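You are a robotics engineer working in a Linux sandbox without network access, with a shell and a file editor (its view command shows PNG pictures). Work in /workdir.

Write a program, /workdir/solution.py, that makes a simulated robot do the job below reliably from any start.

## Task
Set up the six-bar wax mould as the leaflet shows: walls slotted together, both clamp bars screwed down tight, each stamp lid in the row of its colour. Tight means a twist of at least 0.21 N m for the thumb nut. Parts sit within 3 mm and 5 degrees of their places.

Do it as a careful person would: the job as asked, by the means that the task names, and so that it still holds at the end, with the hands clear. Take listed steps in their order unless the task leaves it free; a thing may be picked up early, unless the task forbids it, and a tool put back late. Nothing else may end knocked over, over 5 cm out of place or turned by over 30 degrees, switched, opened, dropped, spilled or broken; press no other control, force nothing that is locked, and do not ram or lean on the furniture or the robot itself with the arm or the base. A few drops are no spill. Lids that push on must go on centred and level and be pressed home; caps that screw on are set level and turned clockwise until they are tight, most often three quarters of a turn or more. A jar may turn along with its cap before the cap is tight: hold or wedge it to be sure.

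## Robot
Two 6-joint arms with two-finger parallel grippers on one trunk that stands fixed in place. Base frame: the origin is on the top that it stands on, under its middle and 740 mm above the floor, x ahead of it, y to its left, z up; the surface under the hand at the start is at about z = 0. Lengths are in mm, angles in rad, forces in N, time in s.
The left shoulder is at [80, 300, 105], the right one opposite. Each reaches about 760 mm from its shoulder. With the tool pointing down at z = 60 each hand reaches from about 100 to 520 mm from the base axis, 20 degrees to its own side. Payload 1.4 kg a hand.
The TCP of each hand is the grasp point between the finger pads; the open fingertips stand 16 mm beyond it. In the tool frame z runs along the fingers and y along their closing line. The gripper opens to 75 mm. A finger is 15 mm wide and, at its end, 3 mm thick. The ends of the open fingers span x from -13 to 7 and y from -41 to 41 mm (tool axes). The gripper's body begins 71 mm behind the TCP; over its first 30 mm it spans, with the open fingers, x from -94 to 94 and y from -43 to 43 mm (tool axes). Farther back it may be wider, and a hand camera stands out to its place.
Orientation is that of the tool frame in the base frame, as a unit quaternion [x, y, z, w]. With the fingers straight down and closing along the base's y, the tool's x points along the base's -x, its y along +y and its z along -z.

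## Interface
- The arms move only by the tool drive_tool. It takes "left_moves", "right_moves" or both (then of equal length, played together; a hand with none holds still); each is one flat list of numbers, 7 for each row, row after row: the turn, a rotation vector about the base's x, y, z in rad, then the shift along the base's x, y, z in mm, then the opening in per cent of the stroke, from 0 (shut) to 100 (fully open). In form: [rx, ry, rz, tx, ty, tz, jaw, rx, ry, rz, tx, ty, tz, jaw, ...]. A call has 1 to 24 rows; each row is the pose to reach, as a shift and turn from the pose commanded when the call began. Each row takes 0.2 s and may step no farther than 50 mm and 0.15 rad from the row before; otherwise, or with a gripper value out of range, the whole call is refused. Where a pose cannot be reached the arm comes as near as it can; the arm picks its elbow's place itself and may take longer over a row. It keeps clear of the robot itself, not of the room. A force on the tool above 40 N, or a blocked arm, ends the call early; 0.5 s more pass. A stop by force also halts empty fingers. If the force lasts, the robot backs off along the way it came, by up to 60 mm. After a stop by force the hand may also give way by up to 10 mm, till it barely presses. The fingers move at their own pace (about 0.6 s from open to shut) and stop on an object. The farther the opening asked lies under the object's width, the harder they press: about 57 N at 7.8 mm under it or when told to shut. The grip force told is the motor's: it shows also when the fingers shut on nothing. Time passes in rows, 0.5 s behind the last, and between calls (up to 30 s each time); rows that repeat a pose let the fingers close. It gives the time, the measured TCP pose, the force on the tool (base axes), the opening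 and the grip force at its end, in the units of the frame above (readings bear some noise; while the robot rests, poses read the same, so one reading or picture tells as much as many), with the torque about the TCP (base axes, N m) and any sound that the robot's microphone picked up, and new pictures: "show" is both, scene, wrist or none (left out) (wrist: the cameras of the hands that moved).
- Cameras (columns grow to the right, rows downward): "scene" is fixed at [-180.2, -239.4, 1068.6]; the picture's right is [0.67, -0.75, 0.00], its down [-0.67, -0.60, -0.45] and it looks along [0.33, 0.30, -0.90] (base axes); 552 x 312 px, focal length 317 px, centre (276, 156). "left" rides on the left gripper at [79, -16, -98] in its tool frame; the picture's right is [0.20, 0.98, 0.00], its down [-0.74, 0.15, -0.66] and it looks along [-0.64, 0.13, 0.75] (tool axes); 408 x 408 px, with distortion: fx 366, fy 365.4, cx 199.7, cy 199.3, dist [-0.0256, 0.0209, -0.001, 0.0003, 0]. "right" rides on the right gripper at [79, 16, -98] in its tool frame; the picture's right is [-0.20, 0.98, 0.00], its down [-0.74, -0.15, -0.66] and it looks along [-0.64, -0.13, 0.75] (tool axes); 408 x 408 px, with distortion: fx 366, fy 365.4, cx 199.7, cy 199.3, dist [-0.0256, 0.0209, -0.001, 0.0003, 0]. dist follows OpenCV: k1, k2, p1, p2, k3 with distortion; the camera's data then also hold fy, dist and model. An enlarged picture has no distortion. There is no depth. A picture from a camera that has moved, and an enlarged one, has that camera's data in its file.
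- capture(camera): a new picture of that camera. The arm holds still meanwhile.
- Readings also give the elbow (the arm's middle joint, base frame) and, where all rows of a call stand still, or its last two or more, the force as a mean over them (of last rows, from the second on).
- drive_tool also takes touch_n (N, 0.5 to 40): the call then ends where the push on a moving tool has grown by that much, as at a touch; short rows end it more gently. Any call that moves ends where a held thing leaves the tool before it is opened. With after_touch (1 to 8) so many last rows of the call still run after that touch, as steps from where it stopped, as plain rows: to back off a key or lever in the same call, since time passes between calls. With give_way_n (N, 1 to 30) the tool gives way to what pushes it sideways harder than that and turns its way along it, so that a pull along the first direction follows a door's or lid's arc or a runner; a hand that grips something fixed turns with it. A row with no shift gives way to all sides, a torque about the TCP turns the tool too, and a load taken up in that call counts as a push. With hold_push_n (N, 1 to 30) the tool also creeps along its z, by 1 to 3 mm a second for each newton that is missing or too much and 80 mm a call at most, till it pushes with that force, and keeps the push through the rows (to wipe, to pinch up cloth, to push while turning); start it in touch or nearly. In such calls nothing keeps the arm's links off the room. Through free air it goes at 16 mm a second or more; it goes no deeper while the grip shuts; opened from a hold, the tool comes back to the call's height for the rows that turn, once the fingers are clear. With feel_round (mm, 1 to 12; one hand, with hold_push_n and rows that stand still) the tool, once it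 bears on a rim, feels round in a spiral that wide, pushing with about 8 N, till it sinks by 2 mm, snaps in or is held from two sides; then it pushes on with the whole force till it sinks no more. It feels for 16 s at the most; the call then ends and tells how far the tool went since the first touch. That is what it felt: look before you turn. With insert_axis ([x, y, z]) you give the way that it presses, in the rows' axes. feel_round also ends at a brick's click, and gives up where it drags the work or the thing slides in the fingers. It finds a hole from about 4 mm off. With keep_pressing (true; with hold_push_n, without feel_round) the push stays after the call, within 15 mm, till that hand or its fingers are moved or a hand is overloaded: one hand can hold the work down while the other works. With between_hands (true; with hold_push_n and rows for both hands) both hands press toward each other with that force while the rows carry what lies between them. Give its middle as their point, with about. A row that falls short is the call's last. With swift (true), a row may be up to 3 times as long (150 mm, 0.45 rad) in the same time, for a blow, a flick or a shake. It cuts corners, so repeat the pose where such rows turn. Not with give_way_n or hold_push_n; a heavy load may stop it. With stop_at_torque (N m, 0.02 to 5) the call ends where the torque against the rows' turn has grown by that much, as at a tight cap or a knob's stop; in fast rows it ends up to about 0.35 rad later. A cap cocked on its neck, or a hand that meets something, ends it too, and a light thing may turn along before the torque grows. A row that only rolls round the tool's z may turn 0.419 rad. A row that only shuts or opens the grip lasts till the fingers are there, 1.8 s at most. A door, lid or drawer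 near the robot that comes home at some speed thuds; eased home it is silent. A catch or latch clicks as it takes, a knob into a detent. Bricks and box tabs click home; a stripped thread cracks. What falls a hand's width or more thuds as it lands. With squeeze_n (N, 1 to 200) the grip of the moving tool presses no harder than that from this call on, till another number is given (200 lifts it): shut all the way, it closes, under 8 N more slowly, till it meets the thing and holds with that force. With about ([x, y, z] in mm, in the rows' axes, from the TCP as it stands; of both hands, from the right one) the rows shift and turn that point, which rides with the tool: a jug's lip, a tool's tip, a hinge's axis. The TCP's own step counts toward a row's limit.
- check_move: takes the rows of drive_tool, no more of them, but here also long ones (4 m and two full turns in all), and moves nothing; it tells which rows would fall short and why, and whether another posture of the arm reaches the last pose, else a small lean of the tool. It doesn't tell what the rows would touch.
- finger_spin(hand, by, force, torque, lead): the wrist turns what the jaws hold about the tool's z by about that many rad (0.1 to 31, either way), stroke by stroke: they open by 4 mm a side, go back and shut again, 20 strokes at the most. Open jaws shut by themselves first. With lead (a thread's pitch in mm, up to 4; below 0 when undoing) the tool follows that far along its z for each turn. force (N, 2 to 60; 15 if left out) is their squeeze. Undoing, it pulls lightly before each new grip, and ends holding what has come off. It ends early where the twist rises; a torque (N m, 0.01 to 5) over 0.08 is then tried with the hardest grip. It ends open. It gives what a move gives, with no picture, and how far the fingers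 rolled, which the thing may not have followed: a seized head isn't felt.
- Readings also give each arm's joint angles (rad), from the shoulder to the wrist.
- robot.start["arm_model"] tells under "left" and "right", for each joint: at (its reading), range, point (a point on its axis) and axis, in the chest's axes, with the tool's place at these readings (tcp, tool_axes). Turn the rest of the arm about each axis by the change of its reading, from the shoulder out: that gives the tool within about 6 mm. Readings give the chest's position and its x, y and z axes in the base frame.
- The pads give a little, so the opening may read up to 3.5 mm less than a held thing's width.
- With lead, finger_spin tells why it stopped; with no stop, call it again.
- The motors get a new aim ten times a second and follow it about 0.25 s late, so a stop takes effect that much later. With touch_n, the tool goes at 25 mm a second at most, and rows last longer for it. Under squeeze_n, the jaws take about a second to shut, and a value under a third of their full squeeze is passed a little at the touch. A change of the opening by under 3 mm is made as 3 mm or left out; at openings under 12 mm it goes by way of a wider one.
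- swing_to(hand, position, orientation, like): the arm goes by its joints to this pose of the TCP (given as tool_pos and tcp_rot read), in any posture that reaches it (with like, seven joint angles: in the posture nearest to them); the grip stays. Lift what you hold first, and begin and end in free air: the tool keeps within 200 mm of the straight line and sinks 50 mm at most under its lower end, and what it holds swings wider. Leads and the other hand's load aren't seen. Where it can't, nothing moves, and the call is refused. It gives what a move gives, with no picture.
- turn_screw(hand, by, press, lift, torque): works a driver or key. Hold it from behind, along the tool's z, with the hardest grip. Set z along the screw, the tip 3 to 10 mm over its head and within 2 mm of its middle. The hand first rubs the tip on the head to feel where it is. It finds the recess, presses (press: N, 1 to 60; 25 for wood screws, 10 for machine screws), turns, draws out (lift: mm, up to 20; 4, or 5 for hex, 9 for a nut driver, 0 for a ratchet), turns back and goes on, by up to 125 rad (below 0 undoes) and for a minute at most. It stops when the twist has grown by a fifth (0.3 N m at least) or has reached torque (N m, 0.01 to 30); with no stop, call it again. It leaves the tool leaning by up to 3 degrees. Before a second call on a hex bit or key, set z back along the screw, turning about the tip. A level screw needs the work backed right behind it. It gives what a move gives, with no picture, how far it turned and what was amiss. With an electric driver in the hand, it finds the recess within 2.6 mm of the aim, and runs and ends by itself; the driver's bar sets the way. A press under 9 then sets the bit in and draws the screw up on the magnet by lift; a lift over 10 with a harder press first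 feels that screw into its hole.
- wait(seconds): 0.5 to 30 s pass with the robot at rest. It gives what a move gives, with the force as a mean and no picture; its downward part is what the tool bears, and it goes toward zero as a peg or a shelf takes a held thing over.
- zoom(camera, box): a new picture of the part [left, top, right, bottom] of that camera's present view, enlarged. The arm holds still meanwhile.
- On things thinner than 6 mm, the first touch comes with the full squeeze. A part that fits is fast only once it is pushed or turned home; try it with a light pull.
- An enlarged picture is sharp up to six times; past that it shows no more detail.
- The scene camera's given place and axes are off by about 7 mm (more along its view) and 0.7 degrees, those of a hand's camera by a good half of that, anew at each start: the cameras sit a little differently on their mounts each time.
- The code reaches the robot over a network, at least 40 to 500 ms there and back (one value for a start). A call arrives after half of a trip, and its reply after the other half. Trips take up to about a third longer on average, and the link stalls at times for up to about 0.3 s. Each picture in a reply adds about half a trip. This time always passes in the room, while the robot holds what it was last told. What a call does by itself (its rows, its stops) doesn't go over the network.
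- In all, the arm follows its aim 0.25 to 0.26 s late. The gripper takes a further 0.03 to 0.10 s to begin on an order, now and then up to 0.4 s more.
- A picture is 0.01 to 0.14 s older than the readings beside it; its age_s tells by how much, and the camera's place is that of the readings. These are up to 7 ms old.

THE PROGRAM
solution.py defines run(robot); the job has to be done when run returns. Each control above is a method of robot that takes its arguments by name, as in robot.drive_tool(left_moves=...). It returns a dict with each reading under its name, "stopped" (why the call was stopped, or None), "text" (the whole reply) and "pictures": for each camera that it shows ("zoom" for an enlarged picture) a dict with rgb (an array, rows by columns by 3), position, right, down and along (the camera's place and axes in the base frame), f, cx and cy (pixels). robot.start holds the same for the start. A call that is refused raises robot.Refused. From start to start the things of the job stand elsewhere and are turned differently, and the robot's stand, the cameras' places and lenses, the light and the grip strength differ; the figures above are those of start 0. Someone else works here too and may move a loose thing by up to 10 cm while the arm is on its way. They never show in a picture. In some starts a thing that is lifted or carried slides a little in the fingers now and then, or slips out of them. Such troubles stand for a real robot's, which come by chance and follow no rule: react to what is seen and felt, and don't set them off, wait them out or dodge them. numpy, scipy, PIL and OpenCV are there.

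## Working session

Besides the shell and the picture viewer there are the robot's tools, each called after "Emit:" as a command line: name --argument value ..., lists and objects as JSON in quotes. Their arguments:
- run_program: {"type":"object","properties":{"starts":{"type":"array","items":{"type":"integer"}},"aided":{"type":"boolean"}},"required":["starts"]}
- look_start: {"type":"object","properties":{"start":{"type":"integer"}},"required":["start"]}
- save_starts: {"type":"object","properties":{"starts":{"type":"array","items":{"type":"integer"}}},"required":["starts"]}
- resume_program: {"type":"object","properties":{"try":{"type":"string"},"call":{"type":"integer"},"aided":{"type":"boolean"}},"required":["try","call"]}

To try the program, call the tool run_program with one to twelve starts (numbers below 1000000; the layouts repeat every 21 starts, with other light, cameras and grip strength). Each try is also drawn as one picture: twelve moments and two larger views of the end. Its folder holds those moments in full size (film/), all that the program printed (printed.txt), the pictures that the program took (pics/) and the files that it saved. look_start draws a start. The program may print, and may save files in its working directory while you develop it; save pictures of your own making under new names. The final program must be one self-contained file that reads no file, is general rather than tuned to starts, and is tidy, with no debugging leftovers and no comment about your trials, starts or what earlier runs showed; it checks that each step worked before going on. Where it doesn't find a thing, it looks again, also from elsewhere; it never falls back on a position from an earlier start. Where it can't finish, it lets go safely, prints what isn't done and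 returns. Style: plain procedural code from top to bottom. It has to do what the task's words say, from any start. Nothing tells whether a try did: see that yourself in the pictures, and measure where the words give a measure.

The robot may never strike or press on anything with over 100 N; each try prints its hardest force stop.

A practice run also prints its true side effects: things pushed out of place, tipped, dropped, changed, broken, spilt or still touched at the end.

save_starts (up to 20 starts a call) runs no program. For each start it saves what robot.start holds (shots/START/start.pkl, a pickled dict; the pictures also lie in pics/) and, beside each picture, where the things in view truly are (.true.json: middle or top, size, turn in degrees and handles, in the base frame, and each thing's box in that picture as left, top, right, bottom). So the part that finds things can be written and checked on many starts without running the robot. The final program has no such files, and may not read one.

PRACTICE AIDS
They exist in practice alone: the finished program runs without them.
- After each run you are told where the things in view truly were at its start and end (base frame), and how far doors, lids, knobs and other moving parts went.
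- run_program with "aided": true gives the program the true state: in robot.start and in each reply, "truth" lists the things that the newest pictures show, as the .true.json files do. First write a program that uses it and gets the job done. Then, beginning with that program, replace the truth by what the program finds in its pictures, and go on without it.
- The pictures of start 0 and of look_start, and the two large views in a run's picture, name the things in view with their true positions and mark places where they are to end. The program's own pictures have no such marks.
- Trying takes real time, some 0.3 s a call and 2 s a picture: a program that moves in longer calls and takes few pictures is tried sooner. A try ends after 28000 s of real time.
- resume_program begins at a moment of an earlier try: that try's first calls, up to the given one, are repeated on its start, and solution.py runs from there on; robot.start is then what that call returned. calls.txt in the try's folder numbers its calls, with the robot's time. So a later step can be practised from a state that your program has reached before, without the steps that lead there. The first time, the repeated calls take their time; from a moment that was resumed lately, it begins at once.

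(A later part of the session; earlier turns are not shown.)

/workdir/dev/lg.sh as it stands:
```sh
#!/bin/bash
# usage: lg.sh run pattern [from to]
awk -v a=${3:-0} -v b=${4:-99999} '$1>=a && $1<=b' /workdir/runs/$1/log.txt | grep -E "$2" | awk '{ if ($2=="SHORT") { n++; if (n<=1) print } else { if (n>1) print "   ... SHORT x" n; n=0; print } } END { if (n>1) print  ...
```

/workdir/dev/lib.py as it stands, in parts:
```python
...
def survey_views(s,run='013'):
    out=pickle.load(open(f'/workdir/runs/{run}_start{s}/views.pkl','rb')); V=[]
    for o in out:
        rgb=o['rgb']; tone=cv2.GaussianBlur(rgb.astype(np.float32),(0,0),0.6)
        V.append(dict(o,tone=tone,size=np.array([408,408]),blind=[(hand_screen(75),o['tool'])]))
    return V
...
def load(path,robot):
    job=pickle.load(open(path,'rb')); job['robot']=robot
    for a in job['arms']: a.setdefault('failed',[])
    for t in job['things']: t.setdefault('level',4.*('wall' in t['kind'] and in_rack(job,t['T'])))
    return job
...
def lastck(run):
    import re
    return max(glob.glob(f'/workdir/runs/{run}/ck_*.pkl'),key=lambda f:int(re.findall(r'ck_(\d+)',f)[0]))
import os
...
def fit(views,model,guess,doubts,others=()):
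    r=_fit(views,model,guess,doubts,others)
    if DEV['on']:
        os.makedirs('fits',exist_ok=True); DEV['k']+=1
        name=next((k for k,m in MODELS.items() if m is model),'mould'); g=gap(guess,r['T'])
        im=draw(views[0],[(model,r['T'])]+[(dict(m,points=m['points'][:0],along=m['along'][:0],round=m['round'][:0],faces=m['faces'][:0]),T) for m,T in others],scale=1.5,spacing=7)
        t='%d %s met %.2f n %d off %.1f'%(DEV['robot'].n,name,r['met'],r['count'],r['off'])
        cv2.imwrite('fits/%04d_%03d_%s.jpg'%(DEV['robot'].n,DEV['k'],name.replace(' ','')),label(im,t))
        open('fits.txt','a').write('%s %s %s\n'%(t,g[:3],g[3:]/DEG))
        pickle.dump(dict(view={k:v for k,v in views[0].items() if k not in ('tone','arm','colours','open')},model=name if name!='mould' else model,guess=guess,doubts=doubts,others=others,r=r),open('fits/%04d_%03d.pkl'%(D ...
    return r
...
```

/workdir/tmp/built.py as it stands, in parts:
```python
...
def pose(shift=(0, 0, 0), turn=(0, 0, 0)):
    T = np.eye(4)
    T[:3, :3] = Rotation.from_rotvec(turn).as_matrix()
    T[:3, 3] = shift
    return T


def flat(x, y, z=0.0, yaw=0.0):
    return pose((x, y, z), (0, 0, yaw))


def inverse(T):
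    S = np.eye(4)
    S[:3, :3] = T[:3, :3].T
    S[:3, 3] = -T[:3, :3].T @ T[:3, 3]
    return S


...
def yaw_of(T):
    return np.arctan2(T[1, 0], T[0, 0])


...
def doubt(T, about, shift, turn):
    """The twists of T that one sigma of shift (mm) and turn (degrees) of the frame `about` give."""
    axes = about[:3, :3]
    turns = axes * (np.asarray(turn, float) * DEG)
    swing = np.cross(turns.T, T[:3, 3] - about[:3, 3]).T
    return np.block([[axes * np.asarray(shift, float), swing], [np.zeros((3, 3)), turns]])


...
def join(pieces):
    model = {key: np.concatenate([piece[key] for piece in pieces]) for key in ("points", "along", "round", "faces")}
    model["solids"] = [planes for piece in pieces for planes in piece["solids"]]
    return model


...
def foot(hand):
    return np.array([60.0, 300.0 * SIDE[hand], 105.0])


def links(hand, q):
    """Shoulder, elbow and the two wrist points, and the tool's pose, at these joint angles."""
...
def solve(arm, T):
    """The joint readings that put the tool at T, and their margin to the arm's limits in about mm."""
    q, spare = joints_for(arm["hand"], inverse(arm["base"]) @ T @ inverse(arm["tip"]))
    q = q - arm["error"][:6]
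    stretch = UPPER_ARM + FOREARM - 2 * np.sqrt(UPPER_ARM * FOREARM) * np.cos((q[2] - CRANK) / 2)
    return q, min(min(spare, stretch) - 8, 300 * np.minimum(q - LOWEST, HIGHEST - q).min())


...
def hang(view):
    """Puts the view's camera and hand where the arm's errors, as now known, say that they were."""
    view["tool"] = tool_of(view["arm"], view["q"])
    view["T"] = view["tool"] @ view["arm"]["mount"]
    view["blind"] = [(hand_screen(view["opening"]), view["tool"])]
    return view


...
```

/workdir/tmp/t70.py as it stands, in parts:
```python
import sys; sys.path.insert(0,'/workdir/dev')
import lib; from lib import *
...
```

Emit:
run_program --starts '[102,93,100,97,88,103,95,101]' --aided true

```text
start 102: the program ran to its end; ended at 870 s after 519 calls; force stops 0; side effects: none; picture: runs/046_start102/film.png
truly, at the start (base frame, mm): long mould wall middle [376.0, 512.0, 21.0], turned 0.0 degrees; long mould wall middle [376.0, 548.0, 21.0], turned 0.0 degrees; long mould wall middle [376.0, 584.0, 21.0], turned 0.0 degrees; short mould wall middle [376.0, 620.0, 18.0], turned 0.0 degrees; short mould wall middle [464.0, 842.0, 14.0], turned 131.0 degrees; short mould wall middle [376.0, 692.0, 18.0], turned 0.0 degrees; short mould wall middle [376.0, 728.0, 18.0], turned 0.0 degrees; clamp bar middle [126.0, 467.0, 6.0], turned -175.0 degrees; clamp bar middle [254.0, 237.0, 6.0], turned 95.0 degrees; stamp lid middle [511.0, -16.0, 16.0], turned 6.0 degrees; stamp lid middle [231.0, -161.0, 16.0], turned -156.0 degrees; stamp lid middle [353.0, -154.0, 16.0], turned -73.0 degrees; stamp lid middle [230.0, -13.0, 16.0], turned -38.0 degrees; stamp lid middle [134.0, 126.0, 16.0], turned -109.0 degrees; stamp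 lid middle [644.0, -59.0, 16.0], turned 139.0 degrees; thumb nut middle [339.0, 25.0, 9.0], turned 130.0 degrees
truly, at the end (base frame, mm): long mould wall middle [464.0, 300.0, 27.0], turned -90.0 degrees; long mould wall middle [401.0, 300.0, 27.0], turned -90.0 degrees; long mould wall middle [338.0, 300.0, 27.0], turned -90.0 degrees; short mould wall middle [401.0, 165.0, 30.0], turned 0.0 degrees; short mould wall middle [400.0, 434.0, 30.0], turned 0.0 degrees; short mould wall middle [401.0, 255.0, 30.0], turned 0.0 degrees; short mould wall middle [401.0, 345.0, 30.0], turned 0.0 degrees; clamp bar middle [126.0, 467.0, 6.0], turned -175.0 degrees; clamp bar middle [479.0, 300.0, 48.0], turned -90.0 degrees; stamp lid middle [511.0, -16.0, 16.0], turned 6.0 degrees; stamp lid middle [231.0, -161.0, 16.0], turned -156.0 degrees; stamp lid middle [353.0, -154.0, 16.0], turned -73.0 degrees; stamp lid middle [230.0, -13.0, 16.0], turned -38.0 degrees; stamp lid middle [134.0, 126.0, 16.0], turned -109.0 degrees; stamp lid middle [644.0, -59.0, 16.0], turned 139.0 degrees; thumb nut middle [339.0, 25.0, 9.0], turned 130.0 degrees
433 short wall outcome False []
518 bar outcome False [([479.0, 300.0, 48.0], -90.0, 8)]
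Not done: bar, bar, nut, nut, lid, lid, lid, lid, lid, lid

start 93: the program ran to its end; ended at 4547 s after 2200 calls; force stops 1, the hardest at 40 N; side effects: cast nut is still touched; picture: runs/046_start93/film.png
truly, at the start (base frame, mm): long mould wall middle [376.0, 212.0, 21.0], turned 0.0 degrees; long mould wall middle [376.0, 248.0, 21.0], turned 0.0 degrees; long mould wall middle [376.0, 284.0, 21.0], turned 0.0 degrees; short mould wall middle [376.0, 320.0, 18.0], turned 0.0 degrees; short mould wall middle [147.0, 155.0, 14.0], turned 73.0 degrees; short mould wall middle [376.0, 392.0, 18.0], turned 0.0 degrees; short mould wall middle [376.0, 428.0, 18.0], turned 0.0 degrees; clamp bar middle [215.0, 22.0, 6.0], turned -90.0 degrees; clamp bar middle [262.0, 8.0, 6.0], turned -91.0 degrees; stamp lid middle [283.0, -416.0, 16.0], turned -177.0 degrees; stamp lid middle [162.0, -383.0, 16.0], turned -173.0 degrees; stamp lid middle [520.0, -389.0, 16.0], turned -75.0 degrees; stamp lid middle [257.0, -214.0, 16.0], turned -41.0 degrees; stamp lid middle [379.0, -235.0, 16.0], turned -88.0 degrees; stamp lid middle [529.0, -273.0, 16.0], turned 91.0 degrees; thumb nut middle [58.0, -173.0, 9.0], turned -145.0 degrees
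truly, at the end (base frame, mm): long mould wall middle [464.0, 0.0, 27.0], turned -90.0 degrees; long mould wall middle [338.0, 0.0, 27.0], turned -90.0 degrees; long mould wall middle [401.0, 0.0, 27.0], turned -90.0 degrees; short mould wall middle [402.0, -45.0, 30.0], turned 0.0 degrees; short mould wall middle [402.0, -135.0, 30.0], turned 0.0 degrees; short mould wall middle [402.0, 45.0, 30.0], turned 0.0 degrees; short mould wall middle [402.0, 135.0, 30.0], turned 0.0 degrees; clamp bar middle [323.0, 0.0, 44.0], turned -90.0 degrees; clamp bar middle [479.0, 1.0, 44.0], turned -90.0 degrees; stamp lid middle [283.0, -416.0, 16.0], turned -177.0 degrees; stamp lid middle [162.0, -383.0, 16.0], turned -173.0 degrees; stamp lid middle [520.0, -389.0, 16.0], turned -75.0 degrees; stamp lid middle [257.0, -214.0, 16.0], turned -41.0 degrees; stamp lid middle [379.0, -235.0, 16.0], turned -88.0 degrees; stamp lid middle [529.0, -273.0, 16.0], turned 91.0 degrees; thumb nut middle [483.0, 0.0, 83.0], turned -67.0 degrees
499 short wall outcome False []
558 short wall outcome False []
630 short wall outcome False []
842 STOPPED drive_tool stopped in row 2 (left hand): the force on the tool passed its limit at 40 N (the readings are from after the 
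850 nut outcome None []
1665 nut outcome False []
1833 nut outcome False []
2001 nut outcome False []
2173 nut outcome False []
CALL LIMIT

start 100: the program ran to its end; ended at 1468 s after 850 calls; force stops 0; side effects: none; picture: runs/046_start100/film.png
truly, at the start (base frame, mm): long mould wall middle [376.0, 212.0, 21.0], turned 0.0 degrees; long mould wall middle [376.0, 248.0, 21.0], turned 0.0 degrees; long mould wall middle [376.0, 284.0, 21.0], turned 0.0 degrees; short mould wall middle [376.0, 320.0, 18.0], turned 0.0 degrees; short mould wall middle [376.0, 356.0, 18.0], turned 0.0 degrees; short mould wall middle [376.0, 392.0, 18.0], turned 0.0 degrees; short mould wall middle [303.0, 477.0, 14.0], turned 0.0 degrees; clamp bar middle [204.0, 20.0, 6.0], turned -105.0 degrees; clamp bar middle [130.0, -180.0, 6.0], turned 177.0 degrees; stamp lid middle [640.0, -332.0, 16.0], turned 50.0 degrees; stamp lid middle [181.0, -368.0, 16.0], turned -168.0 degrees; stamp lid middle [399.0, -349.0, 16.0], turned -87.0 degrees; stamp lid middle [267.0, -256.0, 16.0], turned -162.0 degrees; stamp lid middle [429.0, -229.0, 16.0], turned 61.0 degrees; stamp lid middle [410.0, -496.0, 16.0], turned 8.0 degrees; thumb nut middle [309.0, -345.0, 9.0], turned 154.0 degrees
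truly, at the end (base frame, mm): long mould wall middle [464.0, 0.0, 27.0], turned -90.0 degrees; long mould wall middle [338.0, -1.0, 27.0], turned -90.0 degrees; long mould wall middle [401.0, -1.0, 27.0], turned -90.0 degrees; short mould wall middle [400.0, -45.0, 30.0], turned 0.0 degrees; short mould wall middle [385.0, 339.0, 15.0], turned 2.0 degrees; short mould wall middle [400.0, -135.0, 30.0], turned 0.0 degrees; short mould wall middle [400.0, 45.0, 30.0], turned 0.0 degrees; clamp bar middle [204.0, 20.0, 6.0], turned -105.0 degrees; clamp bar middle [130.0, -180.0, 6.0], turned 177.0 degrees; stamp lid middle [640.0, -332.0, 16.0], turned 50.0 degrees; stamp lid middle [181.0, -368.0, 16.0], turned -168.0 degrees; stamp lid middle [399.0, -349.0, 16.0], turned -87.0 degrees; stamp lid middle [267.0, -256.0, 16.0], turned -162.0 degrees; stamp lid middle [429.0, -229.0, 16.0], turned 61.0 degrees; stamp lid middle [410.0, -496.0, 16.0], turned 8.0 degrees; thumb nut middle [309.0, -345.0, 9.0], turned 154.0 degrees
376 STOPPED drive_tool stopped in row 7 (left hand): the held thing left the tool; the commanded pose is now the measured one
378 short wall outcome False []
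386 short wall outcome False []
389 short wall outcome None []
426 short wall outcome False []
443 short wall outcome False []
446 short wall outcome None []
Not done: short wall, bar, bar, nut, nut, lid, lid, lid, lid, lid, lid

start 97: the program ran to its end; ended at 2083 s after 1396 calls; force stops 0; side effects: none; picture: runs/046_start97/film.png
truly, at the start (base frame, mm): long mould wall middle [326.0, 362.0, 21.0], turned 0.0 degrees; long mould wall middle [326.0, 398.0, 21.0], turned 0.0 degrees; long mould wall middle [326.0, 434.0, 21.0], turned 0.0 degrees; short mould wall middle [326.0, 470.0, 18.0], turned 0.0 degrees; short mould wall middle [326.0, 506.0, 18.0], turned 0.0 degrees; short mould wall middle [326.0, 542.0, 18.0], turned 0.0 degrees; short mould wall middle [170.0, 633.0, 14.0], turned -143.0 degrees; clamp bar middle [148.0, 162.0, 6.0], turned -86.0 degrees; clamp bar middle [205.0, 172.0, 6.0], turned -90.0 degrees; stamp lid middle [458.0, -129.0, 16.0], turned 146.0 degrees; stamp lid middle [37.0, -125.0, 16.0], turned 135.0 degrees; stamp lid middle [333.0, -358.0, 16.0], turned -166.0 degrees; stamp lid middle [336.0, -100.0, 16.0], turned 179.0 degrees; stamp lid middle [199.0, -122.0, 16.0], turned -151.0 degrees; stamp lid middle [467.0, -300.0, 16.0], turned 15.0 degrees; thumb nut middle [32.0, 155.0, 9.0], turned 104.0 degrees
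truly, at the end (base frame, mm): long mould wall middle [414.0, 150.0, 27.0], turned -90.0 degrees; long mould wall middle [351.0, 150.0, 27.0], turned -90.0 degrees; long mould wall middle [288.0, 150.0, 27.0], turned -90.0 degrees; short mould wall middle [351.0, 15.0, 30.0], turned 0.0 degrees; short mould wall middle [351.0, 105.0, 30.0], turned 0.0 degrees; short mould wall middle [351.0, 285.0, 30.0], turned 0.0 degrees; short mould wall middle [351.0, 195.0, 30.0], turned -180.0 degrees; clamp bar middle [273.0, 149.0, 44.0], turned 90.0 degrees; clamp bar middle [429.0, 151.0, 44.0], turned 90.0 degrees; stamp lid middle [320.0, 240.0, 54.0], turned 89.0 degrees; stamp lid middle [382.0, 239.0, 54.0], turned -90.0 degrees; stamp lid middle [319.0, 150.0, 54.0], turned -90.0 degrees; stamp lid middle [382.0, 150.0, 54.0], turned -90.0 degrees; stamp lid middle [382.0, 60.0, 54.0], turned 90.0 degrees; stamp lid middle [320.0, 59.0, 54.0], turned 90.0 degrees; thumb nut middle [273.0, 150.0, 58.0], turned -101.0 degrees
The mould is set up.

start 88: the program ran to its end; ended at 3898 s after 2088 calls; force stops 1, the hardest at 40 N; side effects: none; picture: runs/046_start88/film.png
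truly, at the start (base frame, mm): long mould wall middle [376.0, 212.0, 21.0], turned 0.0 degrees; long mould wall middle [376.0, 248.0, 21.0], turned 0.0 degrees; long mould wall middle [376.0, 284.0, 21.0], turned 0.0 degrees; short mould wall middle [305.0, 520.0, 14.0], turned -139.0 degrees; short mould wall middle [376.0, 356.0, 18.0], turned 0.0 degrees; short mould wall middle [376.0, 392.0, 18.0], turned 0.0 degrees; short mould wall middle [376.0, 428.0, 18.0], turned 0.0 degrees; clamp bar middle [185.0, 13.0, 6.0], turned -86.0 degrees; clamp bar middle [106.0, -43.0, 6.0], turned -98.0 degrees; stamp lid middle [383.0, -412.0, 16.0], turned 4.0 degrees; stamp lid middle [278.0, -417.0, 16.0], turned -84.0 degrees; stamp lid middle [654.0, -266.0, 16.0], turned -112.0 degrees; stamp lid middle [306.0, -240.0, 16.0], turned 95.0 degrees; stamp lid middle [397.0, -265.0, 16.0], turned -102.0 degrees; stamp lid middle [575.0, -396.0, 16.0], turned 48.0 degrees; thumb nut middle [250.0, 24.0, 9.0], turned 171.0 degrees
truly, at the end (base frame, mm): long mould wall middle [376.0, 212.0, 21.0], turned 0.0 degrees; long mould wall middle [116.0, 633.0, 4.0], turned 39.0 degrees; long mould wall middle [261.0, 559.0, 17.0], turned 30.0 degrees; short mould wall middle [305.0, 520.0, 14.0], turned -139.0 degrees; short mould wall middle [376.0, 356.0, 18.0], turned 0.0 degrees; short mould wall middle [376.0, 392.0, 18.0], turned 0.0 degrees; short mould wall middle [376.0, 428.0, 18.0], turned 0.0 degrees; clamp bar middle [185.0, 13.0, 6.0], turned -86.0 degrees; clamp bar middle [106.0, -43.0, 6.0], turned -98.0 degrees; stamp lid middle [278.0, -417.0, 16.0], turned -84.0 degrees; stamp lid middle [654.0, -266.0, 16.0], turned -112.0 degrees; stamp lid middle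 [397.0, -265.0, 16.0], turned -102.0 degrees; stamp lid middle [575.0, -396.0, 16.0], turned 48.0 degrees; thumb nut middle [250.0, 24.0, 9.0], turned 171.0 degrees; thumb nut middle [176.0, -217.0, 9.0], turned 41.0 degrees
429 long wall outcome False []
500 long wall outcome False []
564 long wall outcome False []
626 long wall outcome False []
690 long wall outcome False []
754 long wall outcome False []
823 long wall outcome False []
885 long wall outcome False []
947 long wall outcome False []
1011 long wall outcome False []
1077 long wall outcome False []
1103 STOPPED drive_tool stopped in row 2 (left hand): the force on the tool passed its limit at 40 N (the readings are from after the 
1139 long wall outcome False []
1207 long wall outcome False []
1270 long wall outcome False []
1331 long wall outcome False []
1395 long wall outcome False []
1460 long wall outcome False []
1528 long wall outcome False []
1596 long wall outcome False []
1660 long wall outcome False []
1729 long wall outcome False []
1743 STOPPED drive_tool stopped in row 8 (left hand): the held thing left the tool; the commanded pose is now the measured one
1748 long wall outcome None []
2021 long wall outcome False []
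2087 long wall outcome False []
Not done: long wall, long wall, long wall, short wall, short wall, short wall, short wall, bar, bar, nut, nut, lid, lid, lid, lid, lid, lid

start 103: the program ran to its end; ended at 1845 s after 852 calls; force stops 0; side effects: cast long on the floor; picture: runs/046_start103/film.png
truly, at the start (base frame, mm): long mould wall middle [376.0, 412.0, 21.0], turned 0.0 degrees; long mould wall middle [376.0, 448.0, 21.0], turned 0.0 degrees; long mould wall middle [376.0, 484.0, 21.0], turned 0.0 degrees; short mould wall middle [376.0, 520.0, 18.0], turned 0.0 degrees; short mould wall middle [376.0, 556.0, 18.0], turned 0.0 degrees; short mould wall middle [376.0, 592.0, 18.0], turned 0.0 degrees; short mould wall middle [325.0, 710.0, 14.0], turned 179.0 degrees; clamp bar middle [176.0, 311.0, 6.0], turned 94.0 degrees; clamp bar middle [265.0, 182.0, 6.0], turned -90.0 degrees; stamp lid middle [528.0, -67.0, 16.0], turned -91.0 degrees; stamp lid middle [217.0, -51.0, 16.0], turned 87.0 degrees; stamp lid middle [395.0, -146.0, 16.0], turned -78.0 degrees; stamp lid middle [400.0, -19.0, 16.0], turned -14.0 degrees; stamp lid middle [78.0, -140.0, 16.0], turned -139.0 degrees; stamp lid middle [559.0, -186.0, 16.0], turned 59.0 degrees; thumb nut middle [290.0, -90.0, 9.0], turned 88.0 degrees
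truly, at the end (base frame, mm): long mould wall middle [-245.0, 246.0, -736.0], turned -91.0 degrees; long mould wall middle [464.0, 200.0, 27.0], turned 90.0 degrees; long mould wall middle [401.0, 200.0, 27.0], turned -90.0 degrees; short mould wall middle [376.0, 520.0, 18.0], turned 0.0 degrees; short mould wall middle [376.0, 556.0, 18.0], turned 0.0 degrees; short mould wall middle [376.0, 592.0, 18.0], turned 0.0 degrees; short mould wall middle [325.0, 710.0, 14.0], turned 179.0 degrees; clamp bar middle [176.0, 311.0, 6.0], turned 94.0 degrees; clamp bar middle [265.0, 182.0, 6.0], turned -90.0 degrees; stamp lid middle [528.0, -67.0, 16.0], turned -91.0 degrees; stamp lid middle [217.0, -51.0, 16.0], turned 87.0 degrees; stamp lid middle [395.0, -146.0, 16.0], turned -78.0 degrees; stamp lid middle [400.0, -19.0, 16.0], turned -14.0 degrees; stamp lid middle [78.0, -140.0, 16.0], turned -139.0 degrees; stamp lid middle [559.0, -186.0, 16.0], turned 59.0 degrees; thumb nut middle [290.0, -90.0, 9.0], turned 88.0 degrees
321 long wall outcome False []
382 long wall outcome False []
385 long wall outcome None []
Not done: long wall, short wall, short wall, short wall, short wall, bar, bar, nut, nut, lid, lid, lid, lid, lid, lid

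start 95: the program ran to its end; ended at 1857 s after 1213 calls; force stops 0; side effects: none; picture: runs/046_start95/film.png
truly, at the start (base frame, mm): long mould wall middle [376.0, 212.0, 21.0], turned 0.0 degrees; long mould wall middle [376.0, 248.0, 21.0], turned 0.0 degrees; long mould wall middle [376.0, 284.0, 21.0], turned 0.0 degrees; short mould wall middle [346.0, 503.0, 14.0], turned -144.0 degrees; short mould wall middle [376.0, 356.0, 18.0], turned 0.0 degrees; short mould wall middle [376.0, 392.0, 18.0], turned 0.0 degrees; short mould wall middle [376.0, 428.0, 18.0], turned 0.0 degrees; clamp bar middle [109.0, 67.0, 6.0], turned -98.0 degrees; clamp bar middle [221.0, -10.0, 6.0], turned -103.0 degrees; stamp lid middle [498.0, -257.0, 16.0], turned -98.0 degrees; stamp lid middle [244.0, -432.0, 16.0], turned 156.0 degrees; stamp lid middle [486.0, -500.0, 16.0], turned -20.0 degrees; stamp lid middle [254.0, -243.0, 16.0], turned 14.0 degrees; stamp lid middle [407.0, -236.0, 16.0], turned -82.0 degrees; stamp lid middle [368.0, -369.0, 16.0], turned -42.0 degrees; thumb nut middle [116.0, -184.0, 9.0], turned 134.0 degrees
truly, at the end (base frame, mm): long mould wall middle [464.0, 0.0, 27.0], turned -90.0 degrees; long mould wall middle [338.0, 0.0, 27.0], turned -90.0 degrees; long mould wall middle [401.0, 0.0, 27.0], turned -90.0 degrees; short mould wall middle [400.0, 135.0, 30.0], turned 180.0 degrees; short mould wall middle [400.0, -45.0, 30.0], turned 0.0 degrees; short mould wall middle [400.0, 45.0, 30.0], turned 0.0 degrees; short mould wall middle [401.0, -135.0, 30.0], turned 0.0 degrees; clamp bar middle [323.0, -1.0, 44.0], turned -90.0 degrees; clamp bar middle [478.0, 0.0, 44.0], turned -90.0 degrees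; stamp lid middle [432.0, 90.0, 54.0], turned -90.0 degrees; stamp lid middle [369.0, 90.0, 54.0], turned 90.0 degrees; stamp lid middle [369.0, 0.0, 54.0], turned -90.0 degrees; stamp lid middle [432.0, 1.0, 54.0], turned -90.0 degrees; stamp lid middle [369.0, -90.0, 54.0], turned -90.0 degrees; stamp lid middle [432.0, -89.0, 54.0], turned 90.0 degrees; thumb nut middle [323.0, 0.0, 58.0], turned -174.0 degrees
The mould is set up.

start 101: the program ran to its end; ended at 2213 s after 1291 calls; force stops 0; side effects: none; picture: runs/046_start101/film.png
truly, at the start (base frame, mm): long mould wall middle [276.0, 212.0, 21.0], turned 0.0 degrees; long mould wall middle [276.0, 248.0, 21.0], turned 0.0 degrees; long mould wall middle [276.0, 284.0, 21.0], turned 0.0 degrees; short mould wall middle [276.0, 320.0, 18.0], turned 0.0 degrees; short mould wall middle [276.0, 356.0, 18.0], turned 0.0 degrees; short mould wall middle [276.0, 392.0, 18.0], turned 0.0 degrees; clamp bar middle [87.0, -3.0, 6.0], turned -83.0 degrees; clamp bar middle [156.0, 19.0, 6.0], turned -87.0 degrees; stamp lid middle [398.0, -229.0, 16.0], turned -91.0 degrees; stamp lid middle [200.0, -515.0, 16.0], turned -153.0 degrees; stamp lid middle [366.0, -356.0, 16.0], turned -167.0 degrees; stamp lid middle [219.0, -411.0, 16.0], turned -161.0 degrees; stamp lid middle [320.0, -229.0, 16.0], turned -86.0 degrees; stamp lid middle [540.0, -401.0, 16.0], turned 68.0 degrees; thumb nut middle [-2.0, -168.0, 9.0], turned 110.0 degrees; thumb nut middle [202.0, -304.0, 9.0], turned 25.0 degrees
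truly, at the end (base frame, mm): long mould wall middle [301.0, 0.0, 27.0], turned -90.0 degrees; long mould wall middle [238.0, 0.0, 27.0], turned -90.0 degrees; long mould wall middle [364.0, 0.0, 27.0], turned -90.0 degrees; short mould wall middle [302.0, -44.0, 30.0], turned 0.0 degrees; short mould wall middle [302.0, 46.0, 30.0], turned 0.0 degrees; short mould wall middle [302.0, 136.0, 30.0], turned 0.0 degrees; short mould wall middle [302.0, -134.0, 30.0], turned 180.0 degrees; clamp bar middle [223.0, 0.0, 44.0], turned -90.0 degrees; clamp bar middle [379.0, 1.0, 44.0], turned -90.0 degrees; stamp lid middle [332.0, 90.0, 54.0], turned 90.0 degrees; stamp lid middle [269.0, 91.0, 54.0], turned -90.0 degrees; stamp lid middle [270.0, 1.0, 54.0], turned -90.0 degrees; stamp lid middle [332.0, 1.0, 54.0], turned -90.0 degrees; stamp lid middle [333.0, -90.0, 54.0], turned -90.0 degrees; stamp lid middle [270.0, -89.0, 54.0], turned -90.0 degrees; thumb nut middle [223.0, 0.0, 59.0], turned 79.0 degrees
668 bar outcome False []
The mould is set up.
```

```bash
cd /workdir; W=170 dev/lg.sh 046_start88 "." 0 570 | head -50; echo; W=170 dev/lg.sh 046_start103 "." 0 390 | head -60
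```

```text
172   survey views 52 lacking [('long wall', ('light',))] [('orange', 'red'), ('green',), ('blue',)]
357   MOVE long wall [381. 229.] -> [63.  0.]  cost 1.9 left spot -30 tilt 25 bank 0 head 0 t -0
369   gripped 7.5
380   corner [ 6.64 -9.24  3.23]
381   laid [ 0.09 11.99  2.99] 5.9
383   pressed [0.61 9.08 3.62] 6.1
396   corner [ 7.06 -8.59  3.21]
397   laid [2.63 8.83 5.77] 7.0
399   pressed [3.38 1.66 4.8 ] 5.0
410   corner [ 8.07 -7.58  3.44]
411   laid [-0.35 11.77  2.49] 6.2
413   pressed [0.08 6.86 3.47] 6.2
429   OUTCOME False []
429   MOVE long wall [ 82. 613.] -> [63.  0.]  cost 2.0 left spot -30 tilt 25 bank -0 head 59 t 85
448   gripped 7.7
459   corner [ 6.83 -8.31  3.03]
460   laid [-0.08 11.51  3.5 ] 7.1
462   pressed [0.28 8.45 3.36] 6.1
471   corner [ 4.71 -6.6   2.9 ]
472   laid [-0.67 13.37  1.35] 5.1
474   pressed [0.37 9.4  2.28] 5.2
486   corner [ 5.54 -8.84  2.97]
487   laid [ 0.28 12.04  2.73] 5.9
489   pressed [0.48 9.29 3.14] 5.9
500   OUTCOME False []
500   MOVE long wall [203. 587.] -> [63.  0.]  cost 2.0 left spot -30 tilt 25 bank 0 head 60 t 154
515   gripped 7.7
525   corner [ 7.33 -6.96  3.36]
526   laid [-0.21 12.18  2.33] 5.9
528   pressed [-0.12  6.19  3.05] 6.0
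538   corner [ 4.85 -6.82  3.21]
539   laid [-0.12 11.03  3.01] 6.3
541   pressed [0.22 8.48 3.56] 6.1
550   corner [ 6.31 -9.03  2.61]
551   laid [-1.27 13.68  3.55] 7.3
553   pressed [ 0.86 10.09  2.54] 5.0
564   OUTCOME False []
564   MOVE long wall [200. 583.] -> [63.  0.]  cost 2.0 left spot -30 tilt 25 bank 0 head 60 t 219

191   survey views 60 lacking [] [('orange', 'red'), ('green',), ('blue',)]
191   MOVE long wall [373. 450.] -> [63.  0.]  cost 0.7 left spot 23 tilt -0 bank 0 head 0 t -0
205   gripped 7.7
216   corner [-9.33  1.19 -2.31]
217   laid [ 0.3   2.55 -0.79] -0.7
219   pressed [-0.08  0.81 -1.25] -0.9
225   seen 0.97 143 [-0.07 -0.18 -0.07] top 0.2
225   OUTCOME True [([464.0, 200.0, 27.0], 90.0, 0)]
225   MOVE long wall [373. 485.] -> [0. 0.]  cost 0.4 left spot -2 tilt 5 bank 0 head 0 t 53
238   gripped 7.7
248   corner [ 8.38 -1.06 -0.18]
249   laid [ 0.03  4.46 -0.96] 1.1
251   pressed [ 0.26  2.94 -0.75] 0.5
257   seen 0.98 173 [-0.37  0.26  0.17] top 0.3
257   OUTCOME True [([401.0, 200.0, 27.0], -90.0, 0)]
257   MOVE long wall [463. 414.] -> [-63.   0.]  cost 1.5 left spot 22 tilt 10 bank 0 head 0 t 100
272   gripped 7.7
282   corner [-11.08  -5.88  -2.44]
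283   laid [ 3.37 -5.05  4.09] 5.2
285   pressed [ 3.29 -3.7   4.07] 5.3
295   corner [-12.02  -4.16  -1.3 ]
296   laid [ 7.24 -6.95  5.84] 7.3
298   pressed [ 6.28 -2.69  4.87] 5.3
307   corner [-11.89  -4.5   -0.92]
308   laid [ 3.96 -7.6   6.37] 8.1
310   pressed [ 3.13 -3.85  5.81] 6.7
321   OUTCOME False []
321   MOVE long wall [ 61. 542.] -> [-63.   0.]  cost 0.6 left spot 23 tilt -0 bank -0 head 59 t 198
334   gripped 7.7
344   corner [-11.74  -6.26  -1.63]
345   laid [ 2.1  -5.05  4.59] 5.6
347   pressed [ 1.51 -3.89  4.86] 5.3
356   corner [-12.51  -6.43  -2.33]
357   laid [ 2.54 -4.7   4.61] 6.3
359   pressed [ 2.06 -3.99  4.57] 5.5
368   corner [-12.64  -5.92  -1.12]
369   laid [ 1.27 -5.38  4.67] 5.7
371   pressed [ 1.16 -3.69  5.1 ] 6.5
382   OUTCOME False []
382   MOVE long wall [  1. 520.] -> [-63.   0.]  cost 0.6 left spot 23 tilt -0 bank 0 head 30 t 268
385   OUTCOME None []
```

```bash
cd /workdir; python3 - <<'E'
import sys; sys.path.insert(0,'/workdir/dev')
import lib; from lib import *
import glob,re
for run in sorted(glob.glob('runs/04[46]_*')):
    f=min(glob.glob(run+'/ck_*.pkl'),key=lambda f:int(re.findall(r'ck_(\d+)',f)[0]))
    job=load(f,None)
    print(run[5:],job['plate'][:2,3].round(),'%.1f'%(yaw_of(job['plate'])/DEG),' | '.join('%s %s %s'%((a['error'][:6]/DEG).round(1),a['error'][6:9].round(),(a['error'][9:12]/DEG).round(1)) for a in job['arms']).replace('  ',' '))
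E
head -30 runs/046_start88/fits.txt | cut -c1-110
```

```text
044_start63 [393. 197.] -0.2 [-0.  0.1 0.1 3.9 -0.1 -1. ] [ 9. -3. -4.] [ 0.1 -0.2 -0. ] | [-0.1 -0.  0.1 3.4 -0.3 2.8] [ 4. 0. -2.] [-0.2 -0.3 -0.1]
044_start67 [407.   5.] -0.2 [ 0.  0.2 -0.2 -1.8 2.2 -4.3] [-2. -1. 2.] [ 0.3 -0.1 0. ] | [-0.  0.2 -0.1 0.3 0.5 -1.8] [ 6. 3. -2.] [-0.2 -0.1 -0. ]
044_start72 [399.   2.] 0.4 [-0. -0.3 0.2 1.8 1.5 -0.5] [4. 0. 1.] [ 0.1 0.4 -0. ] | [-0. -0.  0.  0.5 1.5 0.7] [ 2. -1. -2.] [-0.3 -0.3 -0. ]
044_start76 [351. 148.] -0.2 [-0.1 0.2 -0.2 -1.3 0.4 -0.5] [-6. -1. -1.] [-0.3 -0.2 -0.1] | [-0.1 0.1 0.  1.5 -1.1 0.6] [ 3. 1. -2.] [-0.5 -0.3 -0.1]
044_start78 [399. 199.] 0.3 [ 0.  0.1 -0.1 3.1 1.  0.9] [ 9. -3. -3.] [-0.5 -0.2 0. ] | [-0.3 0.1 0.1 0.6 3.2 -1. ] [ 2. -3. 1.] [-0.3 -0.2 -0.4]
044_start79 [396.   4.] 0.1 [ 0.1 0.2 -0.1 1.1 0.1 -1.4] [-2. 3. 0.] [ 0.3 -0.2 0.2] | [-0.1 0.3 0.1 3.4 1.4 -2.6] [10. -1. -2.] [-0.3 -0.1 -0.2]
044_start80 [297.   0.] 0.1 [ 0.  0.  0.1 1.3 1.1 -0.6] [ 1. -1. -3.] [ 0.3 -0.3 0.1] | [ 0.2 0.5 -0.3 0.2 -1.3 -0.7] [-3. 1. -0.] [-0.2 -0.2 0.3]
044_start81 [395. 299.] 0.1 [-0.  0.4 0.  4.2 0.1 2.3] [ 9. -0. -4.] [-0.2 -0.3 -0. ] | [-0.1 0.1 0.  0.9 1.5 -2. ] [-2. -5. 0.] [-0.2 -0.3 -0.1]
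044_start82 [398. 197.] 0.4 [ 0.1 -0.2 0.  3.  0.9 -2.4] [ 8. -8. -3.] [-0.1 0.  0.1] | [ 0. -0.  0.1 0.8 -1.1 -1.3] [-2. 3. 5.] [-0.3 -0.6 0.1]
044_start83 [399.  -4.] -0.1 [ 0.2 0.2 0.1 3.4 -1. -0.2] [11. -1. -2.] [0.1 0.1 0.3] | [ 0.1 0.6 0. -5.8 -0.3 0.2] [-28. -4.  5.] [-0.4 0.  0.2]
046_start100 [399.   3.] -0.1 [-0. -0.1 0.1 1.1 0.1 -1.1] [ 3. 3. -1.] [ 0.3 -0.3 -0.1] | [-0.1 0.1 0.3 2.8 0.7 -2.5] [ 9. -1. -1.] [-0.3 -0.1 -0.1]
046_start101 [297.   1.] 0.1 [-0.1 0.1 0.  1.4 1.4 -0.1] [ 1. -0. -4.] [ 0.3 -0.4 -0.1] | [ 0.3 0.3 -0.6 0.3 -1.3 -0.7] [-3. 0. -0.] [-0.4 0.1 0.4]
046_start102 [400. 296.] -0.4 [-0.2 0.1 0.2 4.2 -0.3 2. ] [16. -0. -4.] [-0.1 -0.3 -0.2] | [-0.2 0.  0.  1.  1.1 -2.1] [-1. -4. 1.] [-0.1 -0.1 -0.3]
046_start103 [398. 200.] -0.0 [-0.1 0.1 -0.  3.1 0.6 -2.2] [ 9. -3. -5.] [-0.1 -0.1 -0.1] | [ 0.3 0.1 0. -0.3 -1.6 -2. ] [-3. 0. 4.] [-0.4 -0.1 0.4]
046_start88 [406.  24.] -0.0 [ 0.1 0.2 -0.1 -1.5 2.3 -4.6] [ -4. -27. -0.] [-0.1 -0.2 0.1] | [-0.1 0.1 0.  0.7 0.5 -1.3] [ 8. 23. 0.] [-0.3 -0.1 -0.1]
046_start93 [396.   2.] 0.4 [ 0. -0.3 0.1 1.9 0.9 -0.5] [ 2. -0. -1.] [-0.  0.3 0.1] | [-0.1 0.2 -0.1 0.6 1.5 0.5] [-1. -1. 1.] [-0.2 0.1 -0.1]
046_start95 [397.  -1.] -0.6 [-0.1 0.1 0.1 0.9 -1.1 -2.1] [ 3. 3. -1.] [ 0.4 -0.4 -0.1] | [-0.1 -0.  0.3 3.1 -1.2 -0.5] [ 7. 2. -3.] [-0.3 -0. -0.1]
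046_start97 [351. 148.] -0.5 [-0.  0.2 -0.4 -0.8 0.3 -0.9] [-6. -1. -1.] [ 0. -0.2 -0.1] | [-0.1 0.2 -0.  1.6 -1.  0.6] [ 2. 1. -1.] [-0.7 -0.5 -0.2]
1 mould met 0.99 n 130 off 0.8 [-1.06 -3.   -0.58] [-0.   -0.06  0.02]
2 mould met 1.00 n 129 off 1.4 [-2.42 -0.28  2.49] [ 0.23  0.1  -0.06]
6 plate met 0.56 n 772 off 3.5 [ 10.17  30.2  -27.17] [-2.52  5.51  2.36]
6 plate met 0.37 n 454 off 3.9 [  6.79  19.37 -55.9 ] [-2.56  7.72  0.39]
10 plate met 0.79 n 539 off 1.1 [-16.43  -2.37   6.73] [-0.26 -0.83  0.84]
13 plate met 0.91 n 712 off 1.8 [ 2.91 -0.97 -2.69] [-0.1  -0.9  -0.18]
16 plate met 0.90 n 660 off 1.2 [-1.13 -0.6   1.23] [ 0.08 -0.01  0.08]
19 plate met 0.91 n 635 off 1.1 [ 1.31 -1.4  -0.47] [-0.11 -0.2  -0.07]
23 plate met 0.72 n 686 off 3.7 [-25.83  39.16  -6.25] [-1.92  5.18  2.2 ]
26 plate met 0.72 n 686 off 2.8 [ 4.52  3.31 -0.45] [-0.01  0.12  0.29]
29 plate met 0.74 n 608 off 1.3 [ 0.77 -1.26  0.43] [-0.12  0.25 -0.22]
33 plate met 0.90 n 197 off 3.6 [-2.5   0.88 -6.41] [-0.29 -0.12  0.27]
36 plate met 0.00 n 0 off 0.0 [0. 0. 0.] [0. 0. 0.]
39 plate met 0.00 n 0 off 0.0 [0. 0. 0.] [0. 0. 0.]
42 plate met 0.00 n 0 off 0.0 [0. 0. 0.] [0. 0. 0.]
45 plate met 0.00 n 0 off 0.0 [0. 0. 0.] [0. 0. 0.]
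48 plate met 0.00 n 0 off 0.0 [0. 0. 0.] [0. 0. 0.]
51 plate met 0.96 n 156 off 2.4 [ 0.86 -1.86  2.13] [ 0.54  0.02 -0.02]
54 plate met 0.00 n 0 off 0.0 [0. 0. 0.] [0. 0. 0.]
57 plate met 0.00 n 0 off 0.0 [0. 0. 0.] [0. 0. 0.]
60 plate met 0.00 n 0 off 0.0 [0. 0. 0.] [0. 0. 0.]
63 plate met 0.90 n 40 off 0.6 [ 0.72 -0.25  0.12] [-0.03 -0.17 -0.  ]
66 plate met 0.00 n 0 off 0.0 [0. 0. 0.] [0. 0. 0.]
69 plate met 0.76 n 463 off 1.4 [-0.01 -0.87  1.85] [-0.09  0.01 -0.01]
72 plate met 0.97 n 153 off 1.5 [ 0.86 -0.64  0.53] [ 0.29 -0.06  0.02]
75 plate met 0.00 n 0 off 0.0 [0. 0. 0.] [0. 0. 0.]
78 plate met 0.00 n 0 off 0.0 [0. 0. 0.] [0. 0. 0.]
81 plate met 0.00 n 0 off 0.0 [0. 0. 0.] [0. 0. 0.]
84 plate met 0.00 n 0 off 0.0 [0. 0. 0.] [0. 0. 0.]
87 plate met 0.00 n 0 off 0.0 [0. 0. 0.] [0. 0. 0.]
```

```bash
cd /workdir; cat > tmp/t71.py <<'E'
import sys; sys.path.insert(0,'/workdir/dev')
import lib; from lib import *
import glob,re
from multiprocessing import Pool
def one(run):
    f=min(glob.glob(run+'/ck_*.pkl'),key=lambda f:int(re.findall(r'ck_(\d+)',f)[0]))
    job=load(f,None); V=pickle.load(open(run+'/views.pkl','rb')); out=[]
    for v in V:
        v['arm']=job['arms'][HANDS.index(v['arm']['hand'])]; hang(v)
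        r=fit([v],MODELS['plate'],job['plate'],doubt(job['plate'],job['plate'],[3]*3,[.6]*3))
        if r['met']>0.82 and r['count']>250:
            out.append(dict(hand=v['arm']['hand'],q=v['q'],mount=v['arm']['mount'],seen=inverse(v['T'])@r['T'],cov=r['cov'],R=v['T'][:3,:3]))
    return run,job['plate'],out
runs=[r for r in sorted(glob.glob('runs/04[046]_*')) if '88' not in r and glob.glob(r+'/ck_*')]
with Pool(2) as p: res=p.map(one,runs)
pickle.dump(res,open('tmp/cal.pkl','wb')); print([(r[0][14:],len(r[2])) for r in res])
E
time OMP_NUM_THREADS=1 python3 tmp/t71.py; python3 - <<'E'
import json,glob
for s in (0,1,13):
    for f in glob.glob(f'/workdir/shots/{s}/pics/*scene*.true.json'):
        d=json.load(open(f)); d=d if isinstance(d,list) else d.get('things',d)
        print([ (t['name'],t['centre'],t['yaw']) for t in d if 'plate' in t['name'] or 'base' in t['name'] or 'rack' in t['name']])
E
python3 -c "
import pickle
for s in range(6):
    d=pickle.load(open(f'/workdir/shots/{s}/start.pkl','rb')); print(d['chest position'], d['arm_model']['left']['joints'][0] if 'joints' in d['arm_model']['left'] else str(d['arm_model']['left'])[:200])"
```

```text
[('42', 8), ('44', 5), ('48', 9), ('49', 9), ('50', 8), ('51', 9), ('54', 7), ('55', 8), ('56', 9), ('59', 7), ('60', 8), ('63', 6), ('67', 8), ('72', 7), ('76', 9), ('78', 6), ('79', 12), ('80', 9), ('81', 10), ('82', 6), ('83', 6), ('100', 9), ('101', 10), ('102', 8), ('103', 6), ('93', 10), ('95', 9), ('97', 9)]
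[]
[]
[]
[0.1, 0.2, 105.1] {'at': [0.0096, 0.4407, 0.0, 1.35071, 1.36502, 1.56364, 0.01204], 'range': [[-2.58309, 3.01942], [-1.53589, 2.05949], [0.0, 0.0], [0.03491, 3.05433], [-1.53589, 1.53589], [0.03491, 3.10669], [-2.05949
[0.2, -0.1, 105.0] {'at': [0.00838, 0.44052, 0.0, 1.33954, 1.37706, 1.56678, 0.01047], 'range': [[-2.58309, 3.01942], [-1.53589, 2.05949], [0.0, 0.0], [0.03491, 3.05433], [-1.53589, 1.53589], [0.03491, 3.10669], [-2.059
[-0.0, -0.1, 105.1] {'at': [-1.05435, 0.38746, 0.0, 1.4207, 1.32261, 1.58214, -1.04947], 'range': [[-2.58309, 3.01942], [-1.53589, 2.05949], [0.0, 0.0], [0.03491, 3.05433], [-1.53589, 1.53589], [0.03491, 3.10669], [-2.05
[-0.0, 0.0, 105.0] {'at': [-1.02154, 0.02793, 0.0, 1.82108, 1.30603, 1.58127, -1.01421], 'range': [[-2.58309, 3.01942], [-1.53589, 2.05949], [0.0, 0.0], [0.03491, 3.05433], [-1.53589, 1.53589], [0.03491, 3.10669], [-2.0
[-0.0, -0.2, 105.0] {'at': [0.00838, 0.44157, 0.0, 1.33588, 1.38858, 1.58022, 0.01134], 'range': [[-2.58309, 3.01942], [-1.53589, 2.05949], [0.0, 0.0], [0.03491, 3.05433], [-1.53589, 1.53589], [0.03491, 3.10669], [-2.059
[-0.0, -0.2, 104.9] {'at': [0.0089, 0.44192, 0.0, 1.34286, 1.37078, 1.56224, 0.01065], 'range': [[-2.58309, 3.01942], [-1.53589, 2.05949], [0.0, 0.0], [0.03491, 3.05433], [-1.53589, 1.53589], [0.03491, 3.10669], [-2.0594
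real	0m35.153s
user	0m54.886s
sys	0m0.858s
```

```bash
cd /workdir; cat > tmp/t72.py <<'E'
import sys; sys.path.insert(0,'/workdir/dev')
import lib; from lib import *
from scipy.optimize import minimize
res=pickle.load(open('tmp/cal.pkl','rb'))
def toolm(hand,q,p):
    q=q+p[:6]; b,T=links(hand,q)
    base=pose(foot(hand))@pose(p[6:9],p[9:12])@pose(-foot(hand))
    return base@T@pose(p[12:15],p[15:18])@pose((0,0,-100))@pose((0,0,0),p[18:21])@pose((0,0,100))
N=21; S=np.array([DEG]*6+[1]*3+[DEG]*3+[1]*3+[DEG]*6)
names='q0 q1 q2 q3 q4 q5 bx by bz brx bry brz tx ty tz trx try trz fx fy fz'.split()
D=[]
for run,plate,out in res:
    P=flat(round(plate[0,3]/50)*50+0.8,round(plate[1,3]/50)*50)
    for hand in HANDS:
        O=[o for o in out if o['hand']==hand]
        if len(O)<2: continue
        p=np.zeros(N)
        def resid(p):
            r=[]
            for o in O:
                tool=toolm(hand,o['q'],p); T=tool@o['mount']@o['seen']; r.append(gap(P,T))
            return np.concatenate(r)
        for it in range(3):
            r=resid(p); J=np.column_stack([(resid(p+S*e*1e-3)-r)/1e-3 for e in np.eye(N)])
            from scipy.linalg import block_diag
            st=[doubt(P,toolm(hand,o['q'],p),[1]*3,[1]*3) for o in O]
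            C0=block_diag(*[4*o['cov'] for o in O]); C1=block_diag(*[s[:,:3]@s[:,:3].T for s in st]); C2=block_diag(*[s[:,3:]@s[:,3:].T for s in st])
            y=J@(p/S)-r
            L=np.diag(np.array([1,1,1,2.5,2.5,2.5,5,5,5,.6,.6,.6,1,1,2,.4,.4,.4,1,1,1])**2)
            p=S*(L@J.T@np.linalg.solve(J@L@J.T+C0+C1+.06*C2,y))
        D.append((run,hand,J,y,C0,C1,C2))
def nll(sig,mean,s1,s2):
    t=0
    for _,_,J,y,C0,C1,C2 in D:
        C=(J*sig**2)@J.T+C0+s1**2*C1+s2**2*C2; L=np.linalg.cholesky(C); z=np.linalg.solve(L,y-J@mean); t+=.5*z@z+np.log(np.diag(L)).sum()
    return t
cur=np.r_[ARM_DOUBT/S[:18],0,0,0]; print('current',nll(cur,np.zeros(N),1,.25),len(D))
r=minimize(lambda x:nll(x[:N],x[N:2*N],x[-2],x[-1])+.5*(x[N:2*N]**2/np.array([1]*6+[25]*3+[1]*3+[9]*3+[1]*6)).sum(),np.r_[cur+.5,np.zeros(N),1,.25],method='L-BFGS-B',options=dict(maxiter=120))
print(r.fun,r.x[-2:]); 
for n,a,b in zip(names,r.x[:N],r.x[N:]): print(n,'sig %.2f mean %.2f'%(abs(a),b))
sig,mean=r.x[:N],r.x[N:2*N]
E_=[]
for run,hand,J,y,C0,C1,C2 in D:
    C=(J*sig**2)@J.T+C0+r.x[-2]**2*C1+r.x[-1]**2*C2; E_.append(mean+sig**2*(J.T@np.linalg.solve(C,y-J@mean)))
E_=np.array(E_); k=[i for i in range(N) if E_[:,i].std()>.15]
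print([names[i] for i in k]); print(np.corrcoef(E_[:,k].T).round(1))
pickle.dump(D,open('tmp/D.pkl','wb'))
E
time OMP_NUM_THREADS=1 python3 tmp/t72.py
```

```text
current -1827.209180218224 53
-2147.4015295762842 [-0.71  0.14]
q0 sig 0.14 mean -0.07
q1 sig 0.01 mean 0.54
q2 sig 0.38 mean 0.01
q3 sig 1.62 mean 1.37
q4 sig 1.05 mean 0.20
q5 sig 1.48 mean -0.09
bx sig 8.48 mean 4.32
by sig 1.99 mean -0.11
bz sig 0.20 mean -3.39
brx sig 0.15 mean -0.08
bry sig 0.01 mean -0.46
brz sig 0.24 mean 0.00
tx sig 0.12 mean 0.16
ty sig 1.03 mean 0.39
tz sig 0.20 mean -2.67
trx sig 0.01 mean 0.13
try sig 0.01 mean -0.16
trz sig 0.64 mean 0.01
fx sig 0.00 mean -0.10
fy sig 0.01 mean -0.07
fz sig 0.34 mean 0.03
['q2', 'q3', 'q4', 'q5', 'bx', 'by', 'brz', 'ty', 'trz']
[[ 1.   0.8 -0.2  0.2  0.8  0.2 -0.1  0.1 -0.2]
 [ 0.8  1.  -0.1  0.2  1.   0.1 -0.1  0.  -0.2]
 [-0.2 -0.1  1.  -0.5 -0.1 -0.9 -0.8 -0.1  0.5]
 [ 0.2  0.2 -0.5  1.   0.2  0.7  0.4 -0.1 -0.8]
 [ 0.8  1.  -0.1  0.2  1.   0.1 -0.1  0.  -0.2]
 [ 0.2  0.1 -0.9  0.7  0.1  1.   0.7 -0.  -0.7]
 [-0.1 -0.1 -0.8  0.4 -0.1  0.7  1.   0.1 -0.4]
 [ 0.1  0.  -0.1 -0.1  0.  -0.   0.1  1.  -0.4]
 [-0.2 -0.2  0.5 -0.8 -0.2 -0.7 -0.4 -0.4  1. ]]
real	0m17.278s
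user	0m16.741s
sys	0m0.102s
```

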